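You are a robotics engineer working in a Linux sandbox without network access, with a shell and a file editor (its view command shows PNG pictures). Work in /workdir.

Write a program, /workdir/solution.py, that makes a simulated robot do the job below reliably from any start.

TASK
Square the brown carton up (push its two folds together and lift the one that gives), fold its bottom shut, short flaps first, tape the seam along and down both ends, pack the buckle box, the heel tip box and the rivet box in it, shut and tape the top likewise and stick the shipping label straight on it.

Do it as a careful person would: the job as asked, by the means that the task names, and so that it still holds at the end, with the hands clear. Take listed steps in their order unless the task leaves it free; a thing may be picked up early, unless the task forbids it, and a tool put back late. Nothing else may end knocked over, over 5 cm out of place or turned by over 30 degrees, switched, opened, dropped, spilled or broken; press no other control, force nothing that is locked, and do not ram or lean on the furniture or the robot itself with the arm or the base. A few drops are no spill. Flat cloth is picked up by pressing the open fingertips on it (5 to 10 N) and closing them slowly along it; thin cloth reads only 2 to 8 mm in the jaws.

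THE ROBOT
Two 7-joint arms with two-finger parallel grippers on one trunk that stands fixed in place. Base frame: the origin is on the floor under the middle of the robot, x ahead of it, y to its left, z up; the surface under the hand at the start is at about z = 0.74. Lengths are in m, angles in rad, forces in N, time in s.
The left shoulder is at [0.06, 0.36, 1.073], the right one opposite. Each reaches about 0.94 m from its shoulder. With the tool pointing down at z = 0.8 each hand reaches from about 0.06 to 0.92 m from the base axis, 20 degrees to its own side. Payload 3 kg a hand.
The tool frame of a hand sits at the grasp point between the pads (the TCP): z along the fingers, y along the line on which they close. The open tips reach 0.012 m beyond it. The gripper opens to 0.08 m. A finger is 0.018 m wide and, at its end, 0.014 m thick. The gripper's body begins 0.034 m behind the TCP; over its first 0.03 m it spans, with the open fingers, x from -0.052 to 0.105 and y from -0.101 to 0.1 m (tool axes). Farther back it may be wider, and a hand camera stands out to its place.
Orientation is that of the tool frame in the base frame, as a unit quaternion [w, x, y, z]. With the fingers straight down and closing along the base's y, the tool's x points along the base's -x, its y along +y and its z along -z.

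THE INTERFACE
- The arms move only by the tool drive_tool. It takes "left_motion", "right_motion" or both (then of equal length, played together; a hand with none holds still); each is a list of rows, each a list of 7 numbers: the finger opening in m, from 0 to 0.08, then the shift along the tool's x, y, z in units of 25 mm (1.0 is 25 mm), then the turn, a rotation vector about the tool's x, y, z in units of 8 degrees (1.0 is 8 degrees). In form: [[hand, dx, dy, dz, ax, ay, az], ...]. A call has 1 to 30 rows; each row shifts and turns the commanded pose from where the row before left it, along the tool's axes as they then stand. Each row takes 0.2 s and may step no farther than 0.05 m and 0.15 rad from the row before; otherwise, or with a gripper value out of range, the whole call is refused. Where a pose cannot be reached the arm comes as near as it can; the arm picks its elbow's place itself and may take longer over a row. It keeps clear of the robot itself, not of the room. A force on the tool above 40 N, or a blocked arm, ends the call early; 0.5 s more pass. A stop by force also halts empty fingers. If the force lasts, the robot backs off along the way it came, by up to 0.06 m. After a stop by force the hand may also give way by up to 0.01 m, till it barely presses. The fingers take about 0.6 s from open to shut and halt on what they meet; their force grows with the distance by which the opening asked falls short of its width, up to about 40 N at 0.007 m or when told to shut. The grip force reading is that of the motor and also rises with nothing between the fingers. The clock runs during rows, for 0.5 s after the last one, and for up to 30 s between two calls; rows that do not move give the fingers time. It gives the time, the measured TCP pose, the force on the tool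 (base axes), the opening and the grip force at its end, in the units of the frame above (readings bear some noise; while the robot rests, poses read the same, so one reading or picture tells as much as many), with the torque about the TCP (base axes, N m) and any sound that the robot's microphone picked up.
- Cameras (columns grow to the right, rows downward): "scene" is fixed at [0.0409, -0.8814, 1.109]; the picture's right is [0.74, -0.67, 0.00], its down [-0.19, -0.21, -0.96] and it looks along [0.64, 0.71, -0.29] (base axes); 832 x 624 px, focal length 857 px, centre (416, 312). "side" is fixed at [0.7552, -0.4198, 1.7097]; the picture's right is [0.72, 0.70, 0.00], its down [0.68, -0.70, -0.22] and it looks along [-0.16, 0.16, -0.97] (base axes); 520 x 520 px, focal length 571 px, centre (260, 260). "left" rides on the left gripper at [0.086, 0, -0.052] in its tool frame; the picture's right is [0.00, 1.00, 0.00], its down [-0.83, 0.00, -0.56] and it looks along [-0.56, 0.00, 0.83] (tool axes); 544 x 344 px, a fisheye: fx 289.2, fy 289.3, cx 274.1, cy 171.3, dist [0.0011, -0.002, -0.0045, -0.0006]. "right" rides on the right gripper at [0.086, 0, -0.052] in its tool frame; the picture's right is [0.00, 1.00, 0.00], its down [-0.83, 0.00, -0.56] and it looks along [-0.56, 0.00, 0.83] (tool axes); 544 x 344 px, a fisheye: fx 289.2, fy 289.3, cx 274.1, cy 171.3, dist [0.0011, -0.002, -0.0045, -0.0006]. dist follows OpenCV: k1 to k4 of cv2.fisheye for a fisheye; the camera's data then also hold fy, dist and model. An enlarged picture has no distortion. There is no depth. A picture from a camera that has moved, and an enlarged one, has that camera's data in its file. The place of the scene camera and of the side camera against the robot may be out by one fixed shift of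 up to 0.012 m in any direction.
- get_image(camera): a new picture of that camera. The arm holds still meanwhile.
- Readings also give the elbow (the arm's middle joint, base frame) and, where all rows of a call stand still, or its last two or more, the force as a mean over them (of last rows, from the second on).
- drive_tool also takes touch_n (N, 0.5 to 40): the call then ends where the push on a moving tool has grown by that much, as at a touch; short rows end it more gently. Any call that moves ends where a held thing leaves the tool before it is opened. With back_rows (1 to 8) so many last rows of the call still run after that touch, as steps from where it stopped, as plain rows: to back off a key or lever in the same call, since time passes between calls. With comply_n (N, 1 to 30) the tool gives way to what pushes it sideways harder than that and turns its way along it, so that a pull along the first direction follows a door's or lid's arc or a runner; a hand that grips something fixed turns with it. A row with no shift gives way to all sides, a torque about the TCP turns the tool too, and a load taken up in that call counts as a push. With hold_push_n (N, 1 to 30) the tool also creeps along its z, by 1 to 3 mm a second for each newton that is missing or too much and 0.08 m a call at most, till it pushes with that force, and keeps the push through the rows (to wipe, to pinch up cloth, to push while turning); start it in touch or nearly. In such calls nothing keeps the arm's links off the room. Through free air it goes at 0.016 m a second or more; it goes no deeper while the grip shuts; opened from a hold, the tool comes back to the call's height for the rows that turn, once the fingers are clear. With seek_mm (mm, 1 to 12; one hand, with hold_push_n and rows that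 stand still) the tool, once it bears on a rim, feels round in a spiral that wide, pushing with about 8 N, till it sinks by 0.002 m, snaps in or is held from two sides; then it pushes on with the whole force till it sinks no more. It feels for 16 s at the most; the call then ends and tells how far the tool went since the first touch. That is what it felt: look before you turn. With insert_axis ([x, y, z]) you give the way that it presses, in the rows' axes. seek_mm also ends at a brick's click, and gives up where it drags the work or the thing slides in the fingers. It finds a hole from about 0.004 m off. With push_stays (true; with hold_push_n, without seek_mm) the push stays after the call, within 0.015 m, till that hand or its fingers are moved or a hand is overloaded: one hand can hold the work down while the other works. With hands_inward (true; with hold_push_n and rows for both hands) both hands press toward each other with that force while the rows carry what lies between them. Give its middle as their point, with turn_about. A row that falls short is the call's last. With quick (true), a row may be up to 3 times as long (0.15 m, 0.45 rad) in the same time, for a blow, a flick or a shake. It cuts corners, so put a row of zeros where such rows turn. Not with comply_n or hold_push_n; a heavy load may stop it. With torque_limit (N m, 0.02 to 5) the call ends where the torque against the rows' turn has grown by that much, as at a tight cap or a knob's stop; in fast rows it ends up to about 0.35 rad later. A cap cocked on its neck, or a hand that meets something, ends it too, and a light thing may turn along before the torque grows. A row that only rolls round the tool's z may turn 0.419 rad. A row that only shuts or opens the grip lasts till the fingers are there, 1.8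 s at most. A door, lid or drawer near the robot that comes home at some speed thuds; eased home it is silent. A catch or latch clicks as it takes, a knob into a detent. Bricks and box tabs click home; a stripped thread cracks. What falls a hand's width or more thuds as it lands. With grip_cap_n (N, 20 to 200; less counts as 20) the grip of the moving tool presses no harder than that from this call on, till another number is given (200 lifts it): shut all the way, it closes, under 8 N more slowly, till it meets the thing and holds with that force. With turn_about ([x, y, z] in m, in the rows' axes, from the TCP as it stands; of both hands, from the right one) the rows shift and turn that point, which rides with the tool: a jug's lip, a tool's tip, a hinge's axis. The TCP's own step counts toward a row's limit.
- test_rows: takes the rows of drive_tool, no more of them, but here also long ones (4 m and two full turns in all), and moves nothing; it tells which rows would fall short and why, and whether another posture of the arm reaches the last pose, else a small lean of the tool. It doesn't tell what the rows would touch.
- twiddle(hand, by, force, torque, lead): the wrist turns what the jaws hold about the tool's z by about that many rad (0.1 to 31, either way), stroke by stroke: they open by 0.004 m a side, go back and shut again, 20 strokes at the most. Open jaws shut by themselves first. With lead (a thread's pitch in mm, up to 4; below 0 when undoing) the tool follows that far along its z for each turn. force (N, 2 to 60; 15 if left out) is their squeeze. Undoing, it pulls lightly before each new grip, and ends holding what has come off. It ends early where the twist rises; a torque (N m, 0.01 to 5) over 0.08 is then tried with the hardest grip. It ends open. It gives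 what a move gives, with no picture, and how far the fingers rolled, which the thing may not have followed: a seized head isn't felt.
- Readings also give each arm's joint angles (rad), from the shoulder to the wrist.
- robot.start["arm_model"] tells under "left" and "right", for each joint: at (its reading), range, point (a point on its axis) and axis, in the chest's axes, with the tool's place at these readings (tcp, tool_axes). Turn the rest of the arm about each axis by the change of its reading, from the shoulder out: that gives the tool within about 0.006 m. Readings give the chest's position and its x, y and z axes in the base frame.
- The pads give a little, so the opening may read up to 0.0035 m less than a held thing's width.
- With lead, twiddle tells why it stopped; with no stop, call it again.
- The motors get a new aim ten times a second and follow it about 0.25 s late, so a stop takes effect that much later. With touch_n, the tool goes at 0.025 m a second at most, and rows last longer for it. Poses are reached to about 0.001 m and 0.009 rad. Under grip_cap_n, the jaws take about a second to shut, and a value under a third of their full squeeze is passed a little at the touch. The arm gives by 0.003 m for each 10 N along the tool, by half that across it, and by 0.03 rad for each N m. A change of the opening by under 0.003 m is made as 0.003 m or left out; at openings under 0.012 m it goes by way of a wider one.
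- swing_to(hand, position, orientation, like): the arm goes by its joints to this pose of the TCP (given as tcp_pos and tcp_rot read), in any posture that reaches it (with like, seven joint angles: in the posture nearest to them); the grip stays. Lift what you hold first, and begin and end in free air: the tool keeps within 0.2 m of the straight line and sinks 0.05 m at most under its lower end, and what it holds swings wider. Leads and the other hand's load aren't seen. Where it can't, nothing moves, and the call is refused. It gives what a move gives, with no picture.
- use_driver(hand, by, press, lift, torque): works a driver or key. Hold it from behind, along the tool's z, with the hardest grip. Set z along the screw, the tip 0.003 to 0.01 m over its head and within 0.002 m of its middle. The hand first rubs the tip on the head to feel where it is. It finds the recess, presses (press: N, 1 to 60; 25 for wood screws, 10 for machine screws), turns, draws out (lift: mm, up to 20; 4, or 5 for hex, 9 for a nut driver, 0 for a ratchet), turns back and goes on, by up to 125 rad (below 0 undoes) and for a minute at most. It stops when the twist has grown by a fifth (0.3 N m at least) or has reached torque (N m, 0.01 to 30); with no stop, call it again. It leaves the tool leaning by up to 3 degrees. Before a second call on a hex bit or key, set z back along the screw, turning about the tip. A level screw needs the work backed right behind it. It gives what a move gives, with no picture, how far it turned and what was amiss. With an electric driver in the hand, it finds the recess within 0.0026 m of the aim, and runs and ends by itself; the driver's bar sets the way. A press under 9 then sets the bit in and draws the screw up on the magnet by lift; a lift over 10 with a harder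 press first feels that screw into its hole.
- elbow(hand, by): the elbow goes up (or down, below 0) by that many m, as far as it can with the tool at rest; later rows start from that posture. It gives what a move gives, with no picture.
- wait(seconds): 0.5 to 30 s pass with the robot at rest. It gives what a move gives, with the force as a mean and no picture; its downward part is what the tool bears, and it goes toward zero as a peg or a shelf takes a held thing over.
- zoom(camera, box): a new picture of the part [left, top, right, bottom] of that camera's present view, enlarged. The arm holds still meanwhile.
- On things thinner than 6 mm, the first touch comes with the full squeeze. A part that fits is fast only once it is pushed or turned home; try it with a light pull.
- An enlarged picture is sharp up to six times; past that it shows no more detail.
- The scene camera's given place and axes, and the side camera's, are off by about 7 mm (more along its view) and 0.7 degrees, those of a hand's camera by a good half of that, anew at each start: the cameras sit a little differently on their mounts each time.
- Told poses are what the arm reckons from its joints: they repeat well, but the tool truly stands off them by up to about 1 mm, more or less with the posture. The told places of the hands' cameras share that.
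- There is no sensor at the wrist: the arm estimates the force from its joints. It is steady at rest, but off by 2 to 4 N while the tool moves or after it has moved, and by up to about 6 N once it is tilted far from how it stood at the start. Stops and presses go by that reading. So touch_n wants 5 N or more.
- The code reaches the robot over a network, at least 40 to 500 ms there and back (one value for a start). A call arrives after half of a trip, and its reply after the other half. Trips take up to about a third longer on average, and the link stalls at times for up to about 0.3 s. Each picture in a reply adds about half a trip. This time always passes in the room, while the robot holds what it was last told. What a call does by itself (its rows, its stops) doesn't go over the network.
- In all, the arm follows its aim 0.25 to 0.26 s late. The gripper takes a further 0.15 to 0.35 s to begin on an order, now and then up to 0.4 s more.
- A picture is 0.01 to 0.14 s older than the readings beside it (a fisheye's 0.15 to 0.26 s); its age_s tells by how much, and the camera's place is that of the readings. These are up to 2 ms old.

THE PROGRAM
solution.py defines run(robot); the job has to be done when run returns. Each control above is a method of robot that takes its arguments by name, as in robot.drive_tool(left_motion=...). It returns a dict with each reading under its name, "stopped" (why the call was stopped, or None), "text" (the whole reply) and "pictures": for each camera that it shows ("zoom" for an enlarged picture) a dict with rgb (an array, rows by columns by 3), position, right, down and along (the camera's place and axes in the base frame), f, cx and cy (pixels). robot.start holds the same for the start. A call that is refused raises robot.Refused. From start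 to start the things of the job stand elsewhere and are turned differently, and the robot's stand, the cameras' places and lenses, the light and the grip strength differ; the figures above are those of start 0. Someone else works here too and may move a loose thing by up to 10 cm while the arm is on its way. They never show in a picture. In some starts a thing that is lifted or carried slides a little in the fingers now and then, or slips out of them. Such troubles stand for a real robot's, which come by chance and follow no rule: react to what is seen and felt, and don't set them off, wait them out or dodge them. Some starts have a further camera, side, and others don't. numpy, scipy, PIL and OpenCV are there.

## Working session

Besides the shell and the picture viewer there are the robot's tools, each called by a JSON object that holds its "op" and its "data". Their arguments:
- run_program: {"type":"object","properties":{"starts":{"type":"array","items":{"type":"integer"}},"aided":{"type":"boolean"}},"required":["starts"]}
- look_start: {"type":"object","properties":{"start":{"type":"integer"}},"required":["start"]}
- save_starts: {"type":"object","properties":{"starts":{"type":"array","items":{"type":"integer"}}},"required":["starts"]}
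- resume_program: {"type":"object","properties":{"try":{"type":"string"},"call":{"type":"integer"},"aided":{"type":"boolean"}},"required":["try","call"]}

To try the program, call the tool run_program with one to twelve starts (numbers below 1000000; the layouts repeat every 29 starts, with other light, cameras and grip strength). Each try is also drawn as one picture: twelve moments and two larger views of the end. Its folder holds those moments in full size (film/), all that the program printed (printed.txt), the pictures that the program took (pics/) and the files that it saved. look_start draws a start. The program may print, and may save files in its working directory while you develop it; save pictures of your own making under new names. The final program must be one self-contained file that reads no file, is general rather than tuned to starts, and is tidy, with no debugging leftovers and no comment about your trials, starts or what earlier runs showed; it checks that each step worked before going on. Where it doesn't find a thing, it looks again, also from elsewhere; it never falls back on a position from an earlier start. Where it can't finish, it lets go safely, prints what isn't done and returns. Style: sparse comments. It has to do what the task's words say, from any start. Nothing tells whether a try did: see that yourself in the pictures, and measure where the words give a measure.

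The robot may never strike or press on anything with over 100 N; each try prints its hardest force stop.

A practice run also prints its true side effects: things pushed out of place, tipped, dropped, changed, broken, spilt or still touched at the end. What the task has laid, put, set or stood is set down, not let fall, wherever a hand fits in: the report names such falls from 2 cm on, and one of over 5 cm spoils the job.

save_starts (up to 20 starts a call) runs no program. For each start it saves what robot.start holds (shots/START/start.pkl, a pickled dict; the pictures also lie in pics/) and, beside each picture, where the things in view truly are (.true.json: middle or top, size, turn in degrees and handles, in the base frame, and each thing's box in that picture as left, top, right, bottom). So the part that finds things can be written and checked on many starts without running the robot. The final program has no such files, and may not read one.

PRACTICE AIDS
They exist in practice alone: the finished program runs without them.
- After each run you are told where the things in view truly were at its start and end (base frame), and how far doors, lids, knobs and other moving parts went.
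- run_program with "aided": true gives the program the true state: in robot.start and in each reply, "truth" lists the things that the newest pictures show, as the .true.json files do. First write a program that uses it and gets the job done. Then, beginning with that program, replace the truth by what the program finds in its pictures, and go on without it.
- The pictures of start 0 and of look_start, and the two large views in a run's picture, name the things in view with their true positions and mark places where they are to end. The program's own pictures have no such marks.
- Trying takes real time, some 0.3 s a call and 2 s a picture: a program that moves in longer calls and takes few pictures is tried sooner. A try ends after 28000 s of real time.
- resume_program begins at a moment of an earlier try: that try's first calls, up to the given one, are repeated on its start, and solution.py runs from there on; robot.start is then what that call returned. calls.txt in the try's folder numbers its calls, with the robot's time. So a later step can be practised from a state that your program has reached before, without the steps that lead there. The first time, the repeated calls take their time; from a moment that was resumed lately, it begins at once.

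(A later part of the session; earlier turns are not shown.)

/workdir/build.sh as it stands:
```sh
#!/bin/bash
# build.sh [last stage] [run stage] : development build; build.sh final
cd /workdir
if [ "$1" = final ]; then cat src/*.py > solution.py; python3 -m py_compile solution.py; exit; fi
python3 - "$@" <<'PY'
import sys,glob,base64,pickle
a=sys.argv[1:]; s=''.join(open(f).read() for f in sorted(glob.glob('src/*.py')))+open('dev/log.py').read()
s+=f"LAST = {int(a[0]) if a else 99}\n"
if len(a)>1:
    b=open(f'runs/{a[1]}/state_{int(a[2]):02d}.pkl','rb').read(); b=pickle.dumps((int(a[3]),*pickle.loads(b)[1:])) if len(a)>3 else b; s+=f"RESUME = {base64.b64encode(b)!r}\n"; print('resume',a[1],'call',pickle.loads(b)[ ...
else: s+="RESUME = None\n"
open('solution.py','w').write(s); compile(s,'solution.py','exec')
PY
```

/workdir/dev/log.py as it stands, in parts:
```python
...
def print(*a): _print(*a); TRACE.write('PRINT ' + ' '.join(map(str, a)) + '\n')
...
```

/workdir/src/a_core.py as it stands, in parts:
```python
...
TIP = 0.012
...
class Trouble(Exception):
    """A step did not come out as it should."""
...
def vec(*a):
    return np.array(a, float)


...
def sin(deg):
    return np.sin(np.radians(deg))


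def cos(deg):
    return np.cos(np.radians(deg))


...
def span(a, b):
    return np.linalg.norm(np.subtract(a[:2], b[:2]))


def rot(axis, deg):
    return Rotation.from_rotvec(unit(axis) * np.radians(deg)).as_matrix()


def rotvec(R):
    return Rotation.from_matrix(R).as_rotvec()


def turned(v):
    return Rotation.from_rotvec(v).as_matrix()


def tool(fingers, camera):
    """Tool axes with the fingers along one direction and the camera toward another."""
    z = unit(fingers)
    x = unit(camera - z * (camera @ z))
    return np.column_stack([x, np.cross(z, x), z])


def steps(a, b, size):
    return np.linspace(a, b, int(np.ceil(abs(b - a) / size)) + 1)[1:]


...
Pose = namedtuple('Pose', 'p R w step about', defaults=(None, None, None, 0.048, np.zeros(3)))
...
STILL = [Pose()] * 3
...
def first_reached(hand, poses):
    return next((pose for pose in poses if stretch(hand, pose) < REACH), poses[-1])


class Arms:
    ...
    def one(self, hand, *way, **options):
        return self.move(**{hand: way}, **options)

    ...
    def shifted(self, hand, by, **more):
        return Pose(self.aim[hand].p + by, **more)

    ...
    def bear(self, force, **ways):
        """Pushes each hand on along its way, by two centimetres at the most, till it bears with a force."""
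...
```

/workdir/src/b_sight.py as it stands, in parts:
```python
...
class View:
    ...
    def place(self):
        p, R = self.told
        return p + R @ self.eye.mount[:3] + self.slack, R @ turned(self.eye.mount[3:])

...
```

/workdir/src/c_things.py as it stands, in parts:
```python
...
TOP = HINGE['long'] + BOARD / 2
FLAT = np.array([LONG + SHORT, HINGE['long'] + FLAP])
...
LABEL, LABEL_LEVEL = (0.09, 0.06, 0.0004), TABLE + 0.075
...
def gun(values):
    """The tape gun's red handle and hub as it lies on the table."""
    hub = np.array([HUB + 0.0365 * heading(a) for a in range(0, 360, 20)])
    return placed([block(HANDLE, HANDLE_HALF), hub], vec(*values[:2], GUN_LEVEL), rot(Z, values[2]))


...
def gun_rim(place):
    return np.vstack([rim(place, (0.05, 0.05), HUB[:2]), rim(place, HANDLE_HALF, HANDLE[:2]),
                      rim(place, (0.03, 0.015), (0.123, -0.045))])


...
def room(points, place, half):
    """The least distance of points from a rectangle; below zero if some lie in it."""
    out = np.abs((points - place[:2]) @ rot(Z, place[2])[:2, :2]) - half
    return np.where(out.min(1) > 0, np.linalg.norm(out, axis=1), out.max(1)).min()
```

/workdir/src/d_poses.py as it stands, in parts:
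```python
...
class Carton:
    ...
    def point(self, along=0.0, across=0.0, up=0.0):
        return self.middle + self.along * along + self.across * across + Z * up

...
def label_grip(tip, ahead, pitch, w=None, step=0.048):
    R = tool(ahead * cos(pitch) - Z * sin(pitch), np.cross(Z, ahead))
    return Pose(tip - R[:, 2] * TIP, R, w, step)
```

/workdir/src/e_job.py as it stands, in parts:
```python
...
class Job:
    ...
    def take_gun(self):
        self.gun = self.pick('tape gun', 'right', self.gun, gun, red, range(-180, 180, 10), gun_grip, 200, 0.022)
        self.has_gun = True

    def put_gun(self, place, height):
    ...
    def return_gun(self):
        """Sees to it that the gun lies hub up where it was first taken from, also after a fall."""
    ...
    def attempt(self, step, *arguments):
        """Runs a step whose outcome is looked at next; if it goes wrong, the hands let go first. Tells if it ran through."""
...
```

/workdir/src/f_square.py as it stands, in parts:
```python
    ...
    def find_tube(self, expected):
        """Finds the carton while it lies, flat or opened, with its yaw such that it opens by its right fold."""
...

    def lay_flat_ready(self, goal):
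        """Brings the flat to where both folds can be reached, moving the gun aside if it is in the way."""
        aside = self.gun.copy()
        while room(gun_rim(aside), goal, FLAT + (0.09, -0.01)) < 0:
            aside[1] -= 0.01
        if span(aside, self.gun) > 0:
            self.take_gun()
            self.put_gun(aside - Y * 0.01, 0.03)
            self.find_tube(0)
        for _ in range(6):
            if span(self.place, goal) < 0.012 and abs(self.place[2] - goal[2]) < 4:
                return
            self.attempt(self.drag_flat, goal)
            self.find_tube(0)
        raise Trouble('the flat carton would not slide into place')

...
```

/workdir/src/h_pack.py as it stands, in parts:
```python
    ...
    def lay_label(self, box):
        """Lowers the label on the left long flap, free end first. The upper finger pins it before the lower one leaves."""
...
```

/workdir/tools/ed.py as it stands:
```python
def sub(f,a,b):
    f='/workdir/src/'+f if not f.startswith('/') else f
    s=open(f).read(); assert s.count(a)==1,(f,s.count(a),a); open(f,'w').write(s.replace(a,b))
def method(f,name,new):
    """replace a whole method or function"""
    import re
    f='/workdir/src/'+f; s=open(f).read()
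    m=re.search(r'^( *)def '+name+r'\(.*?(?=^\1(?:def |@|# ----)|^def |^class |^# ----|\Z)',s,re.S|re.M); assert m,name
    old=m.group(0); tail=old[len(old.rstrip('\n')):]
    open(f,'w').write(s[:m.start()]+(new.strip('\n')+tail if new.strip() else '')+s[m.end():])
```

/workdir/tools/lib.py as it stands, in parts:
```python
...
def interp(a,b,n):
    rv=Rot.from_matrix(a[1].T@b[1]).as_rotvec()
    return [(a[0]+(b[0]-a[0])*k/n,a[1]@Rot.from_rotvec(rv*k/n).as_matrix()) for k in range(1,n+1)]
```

```bash
cd /workdir; cat > /tmp/e1.py <<'EOF'
exec(open('tools/ed.py').read())
method('h_pack.py','lay_label','''    def lay_label(self, box):
        """Lowers the label on the left long flap, free end first. The upper finger pins it before the lower one leaves."""
        arms, along, across = self.arms, box.along, box.across
        middle = box.point(0, 0.039, TOP)
        end, free = middle + along * LABEL[0] / 2, LABEL[0] - 0.011
        above = first_reached('left', [Pose(middle + Z * 0.04, rot(along, -lean) @ tool(-Z, across)) for lean in range(0, 25, 4)])
        lean = rotvec(above.R @ tool(-Z, across).T)

        def held(angle, up=0.0, step=0.004):
            tip = end + free * (Z * sin(angle) - along * cos(angle)) + Z * up
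            return label_grip(tip, along, np.interp(angle, (10, 46), (52, 40)), step=step)

        def straddling(f):
            R, opening = turned(lean * f) @ label_grip(end, along, 52 + 38 * f).R, 0.012 + 0.04 * f
            return Pose(end - along * free + Z * 0.013 + R @ vec(0, opening / 2, -TIP), R, opening, 0.006)

        arms.one('left', held(46, 0.06, 0.025), held(46, 0.006, 0.01), held(46, -0.001, 0.002), *map(held, steps(46, 10, 3)))
        arms.one('left', Pose(w=0.012))
        arms.one('left', *map(straddling, np.linspace(0, 1, 8)))
        arms.one('left', arms.shifted('left', Z * -0.012, step=0.004))
        arms.bear(9, left=-Z)
        arms.one('left', Pose(w=0.075), Pose(), arms.shifted('left', Z * 0.03, step=0.006))
        for opening in (0.025, 0.06):
            arms.one('left', above._replace(w=opening), *STILL, Pose(middle + Z * 0.0125, step=0.006))
            arms.bear(9, left=-Z)
            arms.one('left', above._replace(step=0.01))
''')
EOF
python3 /tmp/e1.py; python3 - <<'EOF'
import numpy as np,glob
for f in sorted(glob.glob('/workdir/src/[a-d]_*.py')): exec(open(f).read())
print((rot(X,-15)@tool(-Z,Y))[:,2], -Z*cos(15)-Y*sin(15))
EOF
```

```text
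[ 0.         -0.25881905 -0.96592583] [-0.         -0.25881905 -0.96592583]
```

```bash
cd /workdir; cat > /tmp/e1.py <<'EOF'
exec(open('tools/ed.py').read())
method('f_square.py','lay_flat_ready','''    def make_room(self, goal):
        """Moves the gun aside if it is in the way of the flat's place."""
        aside = self.gun.copy()
        while room(gun_rim(aside), goal, FLAT + (0.09, -0.01)) < 0:
            aside[1] -= 0.01
        if span(aside, self.gun) > 0:
            self.take_gun()
            self.put_gun(aside - Y * 0.01, 0.03)
            self.find_tube(0)

    def lay_flat_ready(self, goal):
        """Brings the flat to where both folds can be reached."""
        for _ in range(8):
            if not self.attempt(self.make_room, goal):
                self.return_gun()
            elif span(self.place, goal) < 0.012 and abs(self.place[2] - goal[2]) < 4:
                return
            else:
                self.attempt(self.drag_flat, goal)
            self.find_tube(0)
        raise Trouble('the flat carton would not slide into place')
''')
EOF
python3 /tmp/e1.py; ./build.sh
```

```text
(no output)
```

{"op": "run_program", "data": {"starts": [49,35,41,50,53,30,52,33,37,31,44,47], "aided": true}}

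```text
start 49: the program ran to its end; ended at 796 s after 410 calls; force stops 0; side effects: none; picture: runs/077_start49/film.png
truly, at the start (base frame, m): brown carton middle [0.561, -0.236, 0.742], turned -82.0 degrees; buckle box middle [0.596, 0.008, 0.766], turned -130.0 degrees; brown carton inside top [0.519, -0.242, 0.818], turned -82.0 degrees; heel tip box middle [0.529, 0.065, 0.767], turned -130.0 degrees; rivet box middle [0.465, 0.119, 0.764], turned -130.0 degrees; shipping label middle [0.731, -0.106, 0.815], turned -104.0 degrees; brown carton back bottom flap middle [0.495, -0.396, 0.751], turned to 0.0 degrees (shut 90.0, open 0.0); brown carton right bottom flap middle [0.503, -0.426, 0.744], turned to -0.0 degrees (shut 90.0, open 0.0); brown carton back wall middle [0.581, -0.385, 0.751], turned to 178.0 degrees (shut 90.0, open 0.0); brown carton right wall middle [0.585, -0.415, 0.744], turned to 2.0 degrees (shut 90.0, open 0.0); brown carton back top flap middle [0.666, -0.374, 0.751], turned to 0.0 degrees (shut 90.0, open 0.0); brown carton right top flap middle [0.666, -0.404, 0.744], turned to -0.0 degrees (shut 90.0, open 0.0); brown carton front bottom flap middle [0.475, -0.248, 0.742], turned to 0.0 degrees (shut 90.0, open 0.0); order board middle [0.538, 0.07, 0.744], turned 140.0 degrees; brown carton left bottom flap middle [0.475, -0.217, 0.748], turned to 0.0 degrees (shut 90.0, open 0.0); brown carton left wall middle [0.557, -0.206, 0.748], turned to 2.0 degrees (shut 90.0, open 0.0)
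truly, at the end (base frame, m): brown carton middle [0.591, -0.362, 0.79], turned -178.0 degrees; buckle box middle [0.591, -0.286, 0.761], turned 92.0 degrees; brown carton inside top [0.588, -0.285, 0.748], turned -178.0 degrees; heel tip box middle [0.643, -0.285, 0.766], turned -88.0 degrees; rivet box middle [0.517, -0.292, 0.763], turned -86.0 degrees; shipping label middle [0.584, -0.246, 0.84], turned -87.0 degrees; red tape gun middle [0.623, -0.714, 0.769], turned 18.0 degrees; order board middle [0.538, 0.07, 0.744], turned 140.0 degrees; folded blue t-shirt middle [0.754, 0.438, 0.777], turned -89.0 degrees; folded blue t-shirt middle [0.762, 0.441, 0.757], turned -91.0 degrees
truly, parts that move: brown carton back bottom flap turns from 90 (shut) to 0 (open) degrees: 0 at the start, -2.1 to 90.3 on the way, 90 at the end; brown carton right bottom flap turns from 90 (shut) to 0 (open) degrees: -0 at the start, -0 to 113.6 on the way, 89.7 at the end; brown carton back wall turns from 90 (shut) to 0 (open) degrees: 178 at the start, 45.5 to 178 on the way, 90.4 at the end; brown carton right wall turns from 90 (shut) to 0 (open) degrees: 2 at the start, 2 to 134.5 on the way, 89.6 at the end; brown carton back top flap turns from 90 (shut) to 0 (open) degrees: 0 at the start, -0.5 to 90.3 on the way, 90.3 at the end; brown carton right top flap turns from 90 (shut) to 0 (open) degrees: -0 at the start, -0 to 112.6 on the way, 90 at the end; brown carton front bottom flap turns from 90 (shut) to 0 (open) degrees: 0 at the start, -0.7 to 90.3 on the way, 90 at the end; brown carton left bottom flap turns from 90 (shut) to 0 (open) degrees: 0 at the start, 0 to 106.5 on the way, 89.7 at the end

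start 35: the program ran to its end; ended at 1888 s after 914 calls; force stops 0; side effects: none; picture: runs/077_start35/film.png
truly, at the start (base frame, m): brown carton middle [0.592, -0.237, 0.742], turned -73.0 degrees; buckle box middle [0.473, 0.104, 0.766], turned 123.0 degrees; brown carton inside top [0.552, -0.249, 0.818], turned -73.0 degrees; heel tip box middle [0.546, 0.152, 0.767], turned 123.0 degrees; rivet box middle [0.617, 0.198, 0.764], turned 123.0 degrees; shipping label middle [0.743, 0.024, 0.815], turned -97.0 degrees; brown carton back bottom flap middle [0.555, -0.405, 0.751], turned to 0.0 degrees (shut 90.0, open 0.0); brown carton front bottom flap middle [0.51, -0.263, 0.742], turned to 0.0 degrees (shut 90.0, open 0.0); brown carton left bottom flap middle [0.504, -0.233, 0.748], turned to 0.0 degrees (shut 90.0, open 0.0); brown carton right bottom flap middle [0.567, -0.433, 0.744], turned to -0.0 degrees (shut 90.0, open 0.0); brown carton back wall middle [0.637, -0.38, 0.751], turned to 178.0 degrees (shut 90.0, open 0.0); brown carton left wall middle [0.583, -0.208, 0.748], turned to 2.0 degrees (shut 90.0, open 0.0); brown carton right wall middle [0.646, -0.408, 0.744], turned to 2.0 degrees (shut 90.0, open 0.0); order board middle [0.549, 0.142, 0.744], turned 33.0 degrees; brown carton back top flap middle [0.719, -0.354, 0.751], turned to 0.0 degrees (shut 90.0, open 0.0); brown carton left top flap middle [0.661, -0.183, 0.748], turned to 0.0 degrees (shut 90.0, open 0.0)
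truly, at the end (base frame, m): brown carton middle [0.596, -0.246, 0.79], turned -167.0 degrees; buckle box middle [0.579, -0.172, 0.761], turned 103.0 degrees; brown carton inside top [0.579, -0.171, 0.748], turned -167.0 degrees; heel tip box middle [0.634, -0.159, 0.766], turned 103.0 degrees; rivet box middle [0.529, -0.183, 0.763], turned 103.0 degrees; shipping label middle [0.743, 0.024, 0.815], turned -97.0 degrees; brown carton right top flap middle [0.512, -0.186, 0.834], turned to 90.0 degrees (shut 90.0, open 0.0); brown carton left top flap middle [0.646, -0.156, 0.834], turned to 90.0 degrees (shut 90.0, open 0.0); brown carton back top flap middle [0.571, -0.133, 0.838], turned to 90.3 degrees (shut 90.0, open 0.0); brown carton right wall middle [0.475, -0.194, 0.79], turned to 90.0 degrees (shut 90.0, open 0.0); carton leaflet middle [0.964, -0.309, 0.873], turned -100.0 degrees; brown carton front top flap middle [0.588, -0.209, 0.838], turned to 90.3 degrees (shut 90.0, open 0.0); brown carton left wall middle [0.683, -0.147, 0.79], turned to 90.0 degrees (shut 90.0, open 0.0); brown carton back wall middle [0.562, -0.096, 0.79], turned to 90.0 degrees (shut 90.0, open 0.0); brown carton left bottom flap middle [0.646, -0.156, 0.745], turned to 89.7 degrees (shut 90.0, open 0.0); brown carton back bottom flap middle [0.571, -0.133, 0.742], turned to 90.0 degrees (shut 90.0, open 0.0)
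truly, parts that move: brown carton back bottom flap turns from 90 (shut) to 0 (open) degrees: 0 at the start, -2 to 90.3 on the way, 90 at the end; brown carton front bottom flap turns from 90 (shut) to 0 (open) degrees: 0 at the start, -0.3 to 90.3 on the way, 90 at the end; brown carton left bottom flap turns from 90 (shut) to 0 (open) degrees: 0 at the start, 0 to 112.2 on the way, 89.7 at the end; brown carton right bottom flap turns from 90 (shut) to 0 (open) degrees: -0 at the start, -0 to 111.6 on the way, 89.7 at the end; brown carton back wall turns from 90 (shut) to 0 (open) degrees: 178 at the start, 45.9 to 178 on the way, 90 at the end; brown carton left wall turns from 90 (shut) to 0 (open) degrees: 2 at the start, 2 to 134.1 on the way, 90 at the end; brown carton right wall turns from 90 (shut) to 0 (open) degrees: 2 at the start, 2 to 134.1 on the way, 90 at the end; brown carton back top flap turns from 90 (shut) to 0 (open) degrees: 0 at the start, -0.5 to 90.3 on the way, 90.3 at the end
Trying again: the tape did not take on the far end
Trying again: the tape did not take on the far end
Trying again: the tape did not take on the far end
Trying again: the tape did not take on the far end
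Trying again: the tape did not take on the far end
Trying again: the tape did not take on the far end
Trying again: the tape did not take on the far end
Trying again: the tape did not take on the far end
Trying again: the tape did not take on the far end
Trying again: the tape did not take on the far end
FAILED 8 tape_shut: Trouble('the tape would not stick') at tape_shut:1592

start 41: the program ran to its end; ended at 823 s after 396 calls; force stops 0; side effects: none; picture: runs/077_start41/film.png
truly, at the start (base frame, m): brown carton middle [0.556, -0.243, 0.742], turned -87.0 degrees; buckle box middle [0.54, 0.187, 0.766], turned 23.0 degrees; brown carton inside top [0.514, -0.245, 0.818], turned -87.0 degrees; heel tip box middle [0.575, 0.106, 0.767], turned 23.0 degrees; rivet box middle [0.608, 0.029, 0.764], turned 23.0 degrees; shipping label middle [0.748, 0.014, 0.815], turned -91.0 degrees; order board middle [0.564, 0.105, 0.744], turned -67.0 degrees; brown carton left bottom flap middle [0.472, -0.217, 0.748], turned to 0.0 degrees (shut 90.0, open 0.0); brown carton front bottom flap middle [0.47, -0.247, 0.742], turned to 0.0 degrees (shut 90.0, open 0.0); brown carton left wall middle [0.555, -0.213, 0.748], turned to 2.0 degrees (shut 90.0, open 0.0); brown carton back bottom flap middle [0.478, -0.397, 0.751], turned to 0.0 degrees (shut 90.0, open 0.0); brown carton back wall middle [0.564, -0.392, 0.751], turned to 178.0 degrees (shut 90.0, open 0.0); brown carton right bottom flap middle [0.483, -0.427, 0.744], turned to -0.0 degrees (shut 90.0, open 0.0); brown carton left top flap middle [0.637, -0.208, 0.748], turned to 0.0 degrees (shut 90.0, open 0.0); brown carton front top flap middle [0.642, -0.238, 0.742], turned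 to 0.0 degrees (shut 90.0, open 0.0); brown carton right wall middle [0.565, -0.423, 0.744], turned to 2.0 degrees (shut 90.0, open 0.0)
truly, at the end (base frame, m): brown carton middle [0.603, -0.255, 0.79], turned -171.0 degrees; buckle box middle [0.589, -0.182, 0.761], turned -80.0 degrees; brown carton inside top [0.591, -0.179, 0.748], turned -171.0 degrees; heel tip box middle [0.641, -0.172, 0.766], turned -81.0 degrees; rivet box middle [0.522, -0.191, 0.763], turned -74.0 degrees; shipping label middle [0.584, -0.14, 0.84], turned -80.0 degrees; red tape gun middle [0.594, -0.629, 0.769], turned -16.0 degrees; folded blue t-shirt middle [0.755, 0.488, 0.777], turned -89.0 degrees; order board middle [0.564, 0.104, 0.744], turned -67.0 degrees; folded blue t-shirt middle [0.762, 0.491, 0.757], turned -91.0 degrees; shirt board middle [0.74, 0.49, 0.744], turned -90.0 degrees
truly, parts that move: brown carton left bottom flap turns from 90 (shut) to 0 (open) degrees: 0 at the start, 0 to 109.5 on the way, 89.7 at the end; brown carton front bottom flap turns from 90 (shut) to 0 (open) degrees: 0 at the start, -0.6 to 90.3 on the way, 90 at the end; brown carton left wall turns from 90 (shut) to 0 (open) degrees: 2 at the start, 2 to 134.9 on the way, 89.4 at the end; brown carton back bottom flap turns from 90 (shut) to 0 (open) degrees: 0 at the start, -2.1 to 90.3 on the way, 90 at the end; brown carton back wall turns from 90 (shut) to 0 (open) degrees: 178 at the start, 45.1 to 178 on the way, 90.6 at the end; brown carton right bottom flap turns from 90 (shut) to 0 (open) degrees: -0 at the start, -0 to 112.6 on the way, 89.7 at the end; brown carton left top flap turns from 90 (shut) to 0 (open) degrees: 0 at the start, -3.3 to 109.8 on the way, 90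 at the end; brown carton front top flap turns from 90 (shut) to 0 (open) degrees: 0 at the start, -0.2 to 90.3 on the way, 90.2 at the end

start 50: the program ran to its end; ended at 780 s after 366 calls; force stops 0; side effects: none; picture: runs/077_start50/film.png
truly, at the start (base frame, m): brown carton middle [0.629, -0.337, 0.742], turned -71.0 degrees; buckle box middle [0.618, 0.05, 0.766], turned -8.0 degrees; brown carton inside top [0.589, -0.35, 0.818], turned -71.0 degrees; heel tip box middle [0.606, -0.038, 0.767], turned -8.0 degrees; rivet box middle [0.595, -0.121, 0.764], turned -8.0 degrees; shipping label middle [0.78, -0.05, 0.815], turned -106.0 degrees; brown carton left bottom flap middle [0.542, -0.334, 0.748], turned to 0.0 degrees (shut 90.0, open 0.0); brown carton front bottom flap middle [0.548, -0.364, 0.742], turned to 0.0 degrees (shut 90.0, open 0.0); brown carton back bottom flap middle [0.596, -0.506, 0.751], turned to 0.0 degrees (shut 90.0, open 0.0); brown carton left wall middle [0.62, -0.308, 0.748], turned to 2.0 degrees (shut 90.0, open 0.0); brown carton right bottom flap middle [0.609, -0.534, 0.744], turned to -0.0 degrees (shut 90.0, open 0.0); order board middle [0.597, -0.033, 0.744], turned -98.0 degrees; brown carton back wall middle [0.677, -0.479, 0.751], turned to 178.0 degrees (shut 90.0, open 0.0); brown carton right wall middle [0.687, -0.507, 0.744], turned to 2.0 degrees (shut 90.0, open 0.0); brown carton left top flap middle [0.698, -0.282, 0.748], turned to 0.0 degrees (shut 90.0, open 0.0); brown carton front top flap middle [0.711, -0.309, 0.742], turned to 0.0 degrees (shut 90.0, open 0.0)
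truly, at the end (base frame, m): brown carton middle [0.597, -0.341, 0.848], turned 90.0 degrees; buckle box middle [0.618, 0.05, 0.766], turned -8.0 degrees; brown carton inside top [0.639, -0.265, 0.849], turned 90.0 degrees; heel tip box middle [0.606, -0.038, 0.767], turned -8.0 degrees; rivet box middle [0.595, -0.121, 0.764], turned -8.0 degrees; shipping label middle [0.78, -0.05, 0.815], turned -106.0 degrees; brown carton left top flap middle [0.514, -0.265, 0.955], turned to 0.0 degrees (shut 90.0, open 0.0); brown carton left wall middle [0.597, -0.265, 0.955], turned to 89.9 degrees (shut 90.0, open 0.0); brown carton left bottom flap middle [0.641, -0.265, 0.917], turned to 90.0 degrees (shut 90.0, open 0.0); brown carton back top flap middle [0.51, -0.188, 0.849], turned to 0.6 degrees (shut 90.0, open 0.0); brown carton front top flap middle [0.51, -0.341, 0.848], turned to 0.6 degrees (shut 90.0, open 0.0); brown carton back wall middle [0.597, -0.188, 0.849], turned to 90.1 degrees (shut 90.0, open 0.0); brown carton back bottom flap middle [0.645, -0.226, 0.849], turned to 90.3 degrees (shut 90.0, open 0.0); brown carton front bottom flap middle [0.645, -0.303, 0.849], turned to 90.2 degrees (shut 90.0, open 0.0); order board middle [0.597, -0.033, 0.744], turned -98.0 degrees; brown carton right top flap middle [0.514, -0.264, 0.742], turned to 0.1 degrees (shut 90.0, open 0.0)
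truly, parts that move: brown carton left bottom flap turns from 90 (shut) to 0 (open) degrees: 0 at the start, 0 to 108.9 on the way, 90 at the end; brown carton front bottom flap turns from 90 (shut) to 0 (open) degrees: 0 at the start, -0.5 to 90.3 on the way, 90.2 at the end; brown carton back bottom flap turns from 90 (shut) to 0 (open) degrees: 0 at the start, -1.9 to 90.3 on the way, 90.3 at the end; brown carton left wall turns from 90 (shut) to 0 (open) degrees: 2 at the start, 2 to 134.3 on the way, 89.9 at the end; brown carton right bottom flap turns from 90 (shut) to 0 (open) degrees: -0 at the start, -0 to 111.3 on the way, 90 at the end; brown carton back wall turns from 90 (shut) to 0 (open) degrees: 178 at the start, 45.7 to 178 on the way, 90.1 at the end; brown carton right wall turns from 90 (shut) to 0 (open) degrees: 2 at the start, 2 to 134.3 on the way, 89.9 at the end; brown carton left top flap turns from 90 (shut) to 0 (open) degrees: 0 at the start, 0 to 0 on the way, 0 at the end
Trying again: a held thing slipped out
Trying again: an arm fell short
Trying again: an arm fell short
Trying again: an arm fell short
Trying again: an arm fell short
Trying again: an arm fell short
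Trying again: an arm fell short
Trying again: an arm fell short
Trying again: an arm fell short
FAILED 5 turn_over: Trouble('the carton could not be turned over') at turn_over:1442

start 53: the program ran to its end; ended at 812 s after 419 calls; force stops 0; side effects: none; picture: runs/077_start53/film.png
truly, at the start (base frame, m): brown carton middle [0.644, -0.294, 0.742], turned -56.0 degrees; buckle box middle [0.589, 0.022, 0.766], turned 169.0 degrees; brown carton inside top [0.61, -0.318, 0.818], turned -56.0 degrees; heel tip box middle [0.607, 0.109, 0.767], turned 169.0 degrees; rivet box middle [0.623, 0.191, 0.764], turned 169.0 degrees; shipping label middle [0.777, -0.017, 0.815], turned -112.0 degrees; brown carton left bottom flap middle [0.559, -0.316, 0.748], turned to 0.0 degrees (shut 90.0, open 0.0); brown carton front bottom flap middle [0.573, -0.343, 0.742], turned to 0.0 degrees (shut 90.0, open 0.0); brown carton left wall middle [0.627, -0.27, 0.748], turned to 2.0 degrees (shut 90.0, open 0.0); brown carton back bottom flap middle [0.658, -0.467, 0.751], turned to 0.0 degrees (shut 90.0, open 0.0); brown carton right bottom flap middle [0.678, -0.49, 0.744], turned to -0.0 degrees (shut 90.0, open 0.0); brown carton back wall middle [0.729, -0.418, 0.751], turned to 178.0 degrees (shut 90.0, open 0.0); brown carton left top flap middle [0.695, -0.223, 0.748], turned to 0.0 degrees (shut 90.0, open 0.0); brown carton front top flap middle [0.716, -0.246, 0.742], turned to 0.0 degrees (shut 90.0, open 0.0); order board middle [0.616, 0.104, 0.744], turned 79.0 degrees; brown carton right wall middle [0.746, -0.443, 0.744], turned to 2.0 degrees (shut 90.0, open 0.0)
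truly, at the end (base frame, m): brown carton middle [0.598, -0.281, 0.79], turned -169.0 degrees; buckle box middle [0.584, -0.205, 0.761], turned 100.0 degrees; brown carton inside top [0.584, -0.206, 0.748], turned -169.0 degrees; heel tip box middle [0.636, -0.195, 0.766], turned 100.0 degrees; rivet box middle [0.522, -0.218, 0.763], turned 101.0 degrees; shipping label middle [0.586, -0.165, 0.84], turned -79.0 degrees; red tape gun middle [0.647, -0.67, 0.769], turned -9.0 degrees; order board middle [0.616, 0.104, 0.744], turned 79.0 degrees
truly, parts that move: brown carton left bottom flap turns from 90 (shut) to 0 (open) degrees: 0 at the start, 0 to 114.3 on the way, 89.7 at the end; brown carton front bottom flap turns from 90 (shut) to 0 (open) degrees: 0 at the start, -0.8 to 90.3 on the way, 90 at the end; brown carton left wall turns from 90 (shut) to 0 (open) degrees: 2 at the start, 2 to 134.9 on the way, 89.4 at the end; brown carton back bottom flap turns from 90 (shut) to 0 (open) degrees: 0 at the start, -2 to 90.3 on the way, 90 at the end; brown carton right bottom flap turns from 90 (shut) to 0 (open) degrees: -0 at the start, -0 to 110.7 on the way, 89.7 at the end; brown carton back wall turns from 90 (shut) to 0 (open) degrees: 178 at the start, 45.1 to 178 on the way, 90.6 at the end; brown carton left top flap turns from 90 (shut) to 0 (open) degrees: 0 at the start, -3.5 to 112.8 on the way, 90 at the end; brown carton front top flap turns from 90 (shut) to 0 (open) degrees: 0 at the start, -0.3 to 90.3 on the way, 90.2 at the end

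start 30: the program ran to its end; ended at 908 s after 447 calls; force stops 0; side effects: none; picture: runs/077_start30/film.png
truly, at the start (base frame, m): brown carton middle [0.535, -0.223, 0.742], turned -100.0 degrees; buckle box middle [0.441, -0.003, 0.766], turned 143.0 degrees; brown carton inside top [0.494, -0.215, 0.818], turned -100.0 degrees; heel tip box middle [0.494, 0.067, 0.767], turned 143.0 degrees; rivet box middle [0.545, 0.133, 0.764], turned 143.0 degrees; shipping label middle [0.678, 0.031, 0.815], turned -88.0 degrees; label feeder middle [0.716, 0.033, 0.777], turned -88.0 degrees; brown carton back top flap middle [0.594, -0.385, 0.751], turned to 0.0 degrees (shut 90.0, open 0.0); brown carton back wall middle [0.509, -0.37, 0.751], turned to 178.0 degrees (shut 90.0, open 0.0); order board middle [0.5, 0.058, 0.744], turned 53.0 degrees; brown carton front top flap middle [0.62, -0.238, 0.742], turned to 0.0 degrees (shut 90.0, open 0.0); brown carton left top flap middle [0.621, -0.207, 0.748], turned to 0.0 degrees (shut 90.0, open 0.0); brown carton left wall middle [0.54, -0.193, 0.748], turned to 2.0 degrees (shut 90.0, open 0.0); brown carton back bottom flap middle [0.424, -0.356, 0.751], turned to 0.0 degrees (shut 90.0, open 0.0); brown carton right bottom flap middle [0.423, -0.386, 0.744], turned to -0.0 degrees (shut 90.0, open 0.0); brown carton front bottom flap middle [0.45, -0.208, 0.742], turned to 0.0 degrees (shut 90.0, open 0.0)
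truly, at the end (base frame, m): brown carton middle [0.605, -0.244, 0.79], turned -169.0 degrees; buckle box middle [0.591, -0.167, 0.761], turned -78.0 degrees; brown carton inside top [0.59, -0.169, 0.748], turned -169.0 degrees; heel tip box middle [0.641, -0.16, 0.766], turned -78.0 degrees; rivet box middle [0.535, -0.179, 0.763], turned -79.0 degrees; shipping label middle [0.581, -0.131, 0.84], turned -79.0 degrees; red tape gun middle [0.53, -0.582, 0.769], turned -2.0 degrees; folded blue t-shirt middle [0.704, 0.538, 0.777], turned -89.0 degrees; folded blue t-shirt middle [0.711, 0.541, 0.757], turned -91.0 degrees; shirt board middle [0.69, 0.54, 0.744], turned -90.0 degrees
truly, parts that move: brown carton back top flap turns from 90 (shut) to 0 (open) degrees: 0 at the start, -0.7 to 90.3 on the way, 90.3 at the end; brown carton back wall turns from 90 (shut) to 0 (open) degrees: 178 at the start, 45.4 to 178 on the way, 90.2 at the end; brown carton front top flap turns from 90 (shut) to 0 (open) degrees: 0 at the start, -0.2 to 90.3 on the way, 90.2 at the end; brown carton left top flap turns from 90 (shut) to 0 (open) degrees: 0 at the start, -4.2 to 109.5 on the way, 90 at the end; brown carton left wall turns from 90 (shut) to 0 (open) degrees: 2 at the start, 2 to 134.6 on the way, 89.8 at the end; brown carton back bottom flap turns from 90 (shut) to 0 (open) degrees: 0 at the start, -2 to 90.3 on the way, 90 at the end; brown carton right bottom flap turns from 90 (shut) to 0 (open) degrees: -0 at the start, -0 to 112.7 on the way, 89.7 at the end; brown carton front bottom flap turns from 90 (shut) to 0 (open) degrees: 0 at the start, -0.6 to 90.2 on the way, 90 at the end
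Trying again: a held thing slipped out

start 52: the program ran to its end; ended at 921 s after 468 calls; force stops 0; side effects: none; picture: runs/077_start52/film.png
truly, at the start (base frame, m): brown carton middle [0.541, -0.257, 0.742], turned -86.0 degrees; buckle box middle [0.583, 0.007, 0.766], turned -68.0 degrees; brown carton inside top [0.499, -0.26, 0.818], turned -86.0 degrees; heel tip box middle [0.501, -0.027, 0.767], turned -68.0 degrees; rivet box middle [0.424, -0.059, 0.764], turned -68.0 degrees; shipping label middle [0.685, -0.011, 0.815], turned -89.0 degrees; brown carton back bottom flap middle [0.466, -0.413, 0.751], turned to 0.0 degrees (shut 90.0, open 0.0); brown carton back wall middle [0.552, -0.407, 0.751], turned to 178.0 degrees (shut 90.0, open 0.0); brown carton back top flap middle [0.638, -0.4, 0.751], turned to 0.0 degrees (shut 90.0, open 0.0); brown carton front bottom flap middle [0.455, -0.264, 0.742], turned to 0.0 degrees (shut 90.0, open 0.0); brown carton left bottom flap middle [0.456, -0.234, 0.748], turned to 0.0 degrees (shut 90.0, open 0.0); label feeder middle [0.723, -0.01, 0.777], turned -89.0 degrees; red tape gun middle [0.559, -0.651, 0.769], turned 14.0 degrees; brown carton left wall middle [0.538, -0.227, 0.748], turned to 2.0 degrees (shut 90.0, open 0.0); brown carton front top flap middle [0.627, -0.25, 0.742], turned to 0.0 degrees (shut 90.0, open 0.0); brown carton left top flap middle [0.621, -0.221, 0.748], turned to 0.0 degrees (shut 90.0, open 0.0)
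truly, at the end (base frame, m): brown carton middle [0.598, -0.28, 0.79], turned -171.0 degrees; buckle box middle [0.587, -0.204, 0.761], turned 99.0 degrees; brown carton inside top [0.586, -0.204, 0.748], turned -171.0 degrees; heel tip box middle [0.64, -0.197, 0.766], turned 98.0 degrees; rivet box middle [0.53, -0.213, 0.763], turned 99.0 degrees; shipping label middle [0.581, -0.168, 0.84], turned -81.0 degrees; red tape gun middle [0.558, -0.649, 0.769], turned 13.0 degrees; folded blue t-shirt middle [0.712, 0.491, 0.757], turned -91.0 degrees; shirt board middle [0.69, 0.49, 0.744], turned -90.0 degrees
truly, parts that move: brown carton back bottom flap turns from 90 (shut) to 0 (open) degrees: 0 at the start, -2 to 90.3 on the way, 90 at the end; brown carton back wall turns from 90 (shut) to 0 (open) degrees: 178 at the start, 45.2 to 178 on the way, 90.4 at the end; brown carton back top flap turns from 90 (shut) to 0 (open) degrees: 0 at the start, -0.1 to 90.3 on the way, 90.3 at the end; brown carton front bottom flap turns from 90 (shut) to 0 (open) degrees: 0 at the start, -0.2 to 90.3 on the way, 90 at the end; brown carton left bottom flap turns from 90 (shut) to 0 (open) degrees: 0 at the start, 0 to 108.7 on the way, 89.7 at the end; brown carton left wall turns from 90 (shut) to 0 (open) degrees: 2 at the start, 2 to 134.8 on the way, 89.6 at the end; brown carton front top flap turns from 90 (shut) to 0 (open) degrees: 0 at the start, -0.5 to 90.3 on the way, 90.2 at the end; brown carton left top flap turns from 90 (shut) to 0 (open) degrees: 0 at the start, -3.3 to 107.5 on the way, 90 at the end
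Trying again: a held thing slipped out

start 33: the program ran to its end; ended at 912 s after 417 calls; force stops 0; side effects: none; picture: runs/077_start33/film.png
truly, at the start (base frame, m): brown carton middle [0.5, -0.195, 0.742], turned -84.0 degrees; buckle box middle [0.425, 0.217, 0.766], turned 27.0 degrees; brown carton inside top [0.458, -0.199, 0.818], turned -84.0 degrees; heel tip box middle [0.464, 0.138, 0.767], turned 27.0 degrees; rivet box middle [0.502, 0.063, 0.764], turned 27.0 degrees; shipping label middle [0.634, 0.051, 0.815], turned -84.0 degrees; label feeder middle [0.671, 0.055, 0.777], turned -84.0 degrees; brown carton back top flap middle [0.6, -0.336, 0.751], turned to 0.0 degrees (shut 90.0, open 0.0); order board middle [0.454, 0.136, 0.744], turned -63.0 degrees; brown carton back wall middle [0.514, -0.344, 0.751], turned to 178.0 degrees (shut 90.0, open 0.0); brown carton front top flap middle [0.586, -0.187, 0.742], turned to 0.0 degrees (shut 90.0, open 0.0); carton leaflet middle [0.846, -0.272, 0.873], turned -94.0 degrees; brown carton left top flap middle [0.579, -0.157, 0.748], turned to 0.0 degrees (shut 90.0, open 0.0); brown carton right wall middle [0.517, -0.375, 0.744], turned to 2.0 degrees (shut 90.0, open 0.0); brown carton left wall middle [0.497, -0.165, 0.748], turned to 2.0 degrees (shut 90.0, open 0.0); brown carton back bottom flap middle [0.428, -0.353, 0.751], turned to 0.0 degrees (shut 90.0, open 0.0)
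truly, at the end (base frame, m): brown carton middle [0.585, -0.248, 0.79], turned -167.0 degrees; buckle box middle [0.566, -0.174, 0.761], turned -77.0 degrees; brown carton inside top [0.568, -0.173, 0.748], turned -167.0 degrees; heel tip box middle [0.623, -0.16, 0.766], turned -78.0 degrees; rivet box middle [0.51, -0.185, 0.763], turned -76.0 degrees; shipping label middle [0.558, -0.137, 0.84], turned -77.0 degrees; red tape gun middle [0.518, -0.504, 0.769], turned -11.0 degrees; folded blue t-shirt middle [0.655, 0.588, 0.777], turned -89.0 degrees; order board middle [0.454, 0.136, 0.744], turned -63.0 degrees; folded blue t-shirt middle [0.662, 0.591, 0.757], turned -91.0 degrees; shirt board middle [0.64, 0.59, 0.744], turned -90.0 degrees
truly, parts that move: brown carton back top flap turns from 90 (shut) to 0 (open) degrees: 0 at the start, -0.2 to 90.3 on the way, 90.3 at the end; brown carton back wall turns from 90 (shut) to 0 (open) degrees: 178 at the start, 45.3 to 178 on the way, 90.1 at the end; brown carton front top flap turns from 90 (shut) to 0 (open) degrees: 0 at the start, -0.3 to 90.3 on the way, 90.2 at the end; brown carton left top flap turns from 90 (shut) to 0 (open) degrees: 0 at the start, -3.5 to 112.4 on the way, 89.9 at the end; brown carton right wall turns from 90 (shut) to 0 (open) degrees: 2 at the start, 2 to 134.7 on the way, 89.9 at the end; brown carton left wall turns from 90 (shut) to 0 (open) degrees: 2 at the start, 2 to 134.7 on the way, 89.9 at the end; brown carton back bottom flap turns from 90 (shut) to 0 (open) degrees: 0 at the start, -2.1 to 90.3 on the way, 90 at the end; brown carton right bottom flap turns from 90 (shut) to 0 (open) degrees: -0 at the start, -0 to 113.4 on the way, 89.7 at the end

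start 37: the program ran to its end; ended at 878 s after 425 calls; force stops 0; side effects: none; picture: runs/077_start37/film.png
truly, at the start (base frame, m): brown carton middle [0.533, -0.328, 0.742], turned -98.0 degrees; buckle box middle [0.458, 0.1, 0.766], turned 17.0 degrees; brown carton inside top [0.491, -0.322, 0.818], turned -98.0 degrees; heel tip box middle [0.484, 0.016, 0.767], turned 17.0 degrees; rivet box middle [0.508, -0.064, 0.764], turned 17.0 degrees; shipping label middle [0.646, -0.057, 0.815], turned -92.0 degrees; label feeder middle [0.684, -0.058, 0.777], turned -92.0 degrees; brown carton back bottom flap middle [0.428, -0.465, 0.751], turned to 0.0 degrees (shut 90.0, open 0.0); brown carton back wall middle [0.513, -0.476, 0.751], turned to 178.0 degrees (shut 90.0, open 0.0); brown carton right bottom flap middle [0.428, -0.495, 0.744], turned to -0.0 degrees (shut 90.0, open 0.0); brown carton front bottom flap middle [0.448, -0.316, 0.742], turned to 0.0 degrees (shut 90.0, open 0.0); brown carton back top flap middle [0.599, -0.488, 0.751], turned to 0.0 degrees (shut 90.0, open 0.0); brown carton left bottom flap middle [0.455, -0.287, 0.748], turned to 0.0 degrees (shut 90.0, open 0.0); brown carton left wall middle [0.537, -0.298, 0.748], turned to 2.0 degrees (shut 90.0, open 0.0); order board middle [0.473, 0.016, 0.744], turned -73.0 degrees; brown carton front top flap middle [0.619, -0.339, 0.742], turned to 0.0 degrees (shut 90.0, open 0.0)
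truly, at the end (base frame, m): brown carton middle [0.578, -0.31, 0.79], turned -173.0 degrees; buckle box middle [0.569, -0.235, 0.761], turned -84.0 degrees; brown carton inside top [0.569, -0.234, 0.748], turned -173.0 degrees; heel tip box middle [0.624, -0.224, 0.766], turned -84.0 degrees; rivet box middle [0.515, -0.239, 0.763], turned -82.0 degrees; shipping label middle [0.566, -0.195, 0.84], turned -83.0 degrees; red tape gun middle [0.494, -0.661, 0.769], turned -24.0 degrees; folded blue t-shirt middle [0.655, 0.438, 0.777], turned -89.0 degrees; shirt board middle [0.64, 0.44, 0.744], turned -90.0 degrees
truly, parts that move: brown carton back bottom flap turns from 90 (shut) to 0 (open) degrees: 0 at the start, -1.9 to 90.3 on the way, 90 at the end; brown carton back wall turns from 90 (shut) to 0 (open) degrees: 178 at the start, 45.5 to 178 on the way, 90.3 at the end; brown carton right bottom flap turns from 90 (shut) to 0 (open) degrees: -0 at the start, -0 to 112.5 on the way, 89.7 at the end; brown carton front bottom flap turns from 90 (shut) to 0 (open) degrees: 0 at the start, -0.8 to 90.3 on the way, 90 at the end; brown carton back top flap turns from 90 (shut) to 0 (open) degrees: 0 at the start, -0.4 to 90.3 on the way, 90.3 at the end; brown carton left bottom flap turns from 90 (shut) to 0 (open) degrees: 0 at the start, 0 to 108.7 on the way, 89.7 at the end; brown carton left wall turns from 90 (shut) to 0 (open) degrees: 2 at the start, 2 to 134.5 on the way, 89.7 at the end; brown carton front top flap turns from 90 (shut) to 0 (open) degrees: 0 at the start, -0.5 to 90.3 on the way, 90.2 at the end

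start 31: the program ran to its end; ended at 850 s after 437 calls; force stops 0; side effects: none; picture: runs/077_start31/film.png
truly, at the start (base frame, m): brown carton middle [0.618, -0.352, 0.742], turned -131.0 degrees; buckle box middle [0.56, -0.074, 0.766], turned -154.0 degrees; brown carton inside top [0.587, -0.325, 0.818], turned -131.0 degrees; heel tip box middle [0.521, 0.005, 0.767], turned -154.0 degrees; rivet box middle [0.484, 0.08, 0.764], turned -154.0 degrees; shipping label middle [0.731, -0.064, 0.815], turned -76.0 degrees; brown carton back bottom flap middle [0.455, -0.409, 0.751], turned to 0.0 degrees (shut 90.0, open 0.0); brown carton back wall middle [0.521, -0.466, 0.751], turned to 178.0 degrees (shut 90.0, open 0.0); brown carton front bottom flap middle [0.553, -0.296, 0.742], turned to 0.0 degrees (shut 90.0, open 0.0); brown carton right bottom flap middle [0.439, -0.435, 0.744], turned to -0.0 degrees (shut 90.0, open 0.0); brown carton left bottom flap middle [0.576, -0.275, 0.748], turned to 0.0 degrees (shut 90.0, open 0.0); brown carton left wall middle [0.638, -0.329, 0.748], turned to 2.0 degrees (shut 90.0, open 0.0); brown carton back top flap middle [0.586, -0.522, 0.751], turned to 0.0 degrees (shut 90.0, open 0.0); order board middle [0.531, 0.006, 0.744], turned 116.0 degrees; brown carton front top flap middle [0.684, -0.408, 0.742], turned to 0.0 degrees (shut 90.0, open 0.0); brown carton left top flap middle [0.701, -0.383, 0.748], turned to 0.0 degrees (shut 90.0, open 0.0)
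truly, at the end (base frame, m): brown carton middle [0.592, -0.323, 0.79], turned -173.0 degrees; buckle box middle [0.581, -0.248, 0.761], turned 97.0 degrees; brown carton inside top [0.583, -0.247, 0.748], turned -173.0 degrees; heel tip box middle [0.636, -0.24, 0.766], turned 97.0 degrees; shipping label middle [0.574, -0.21, 0.84], turned -83.0 degrees; red tape gun middle [0.595, -0.7, 0.769], turned 8.0 degrees; folded blue t-shirt middle [0.762, 0.441, 0.757], turned -91.0 degrees
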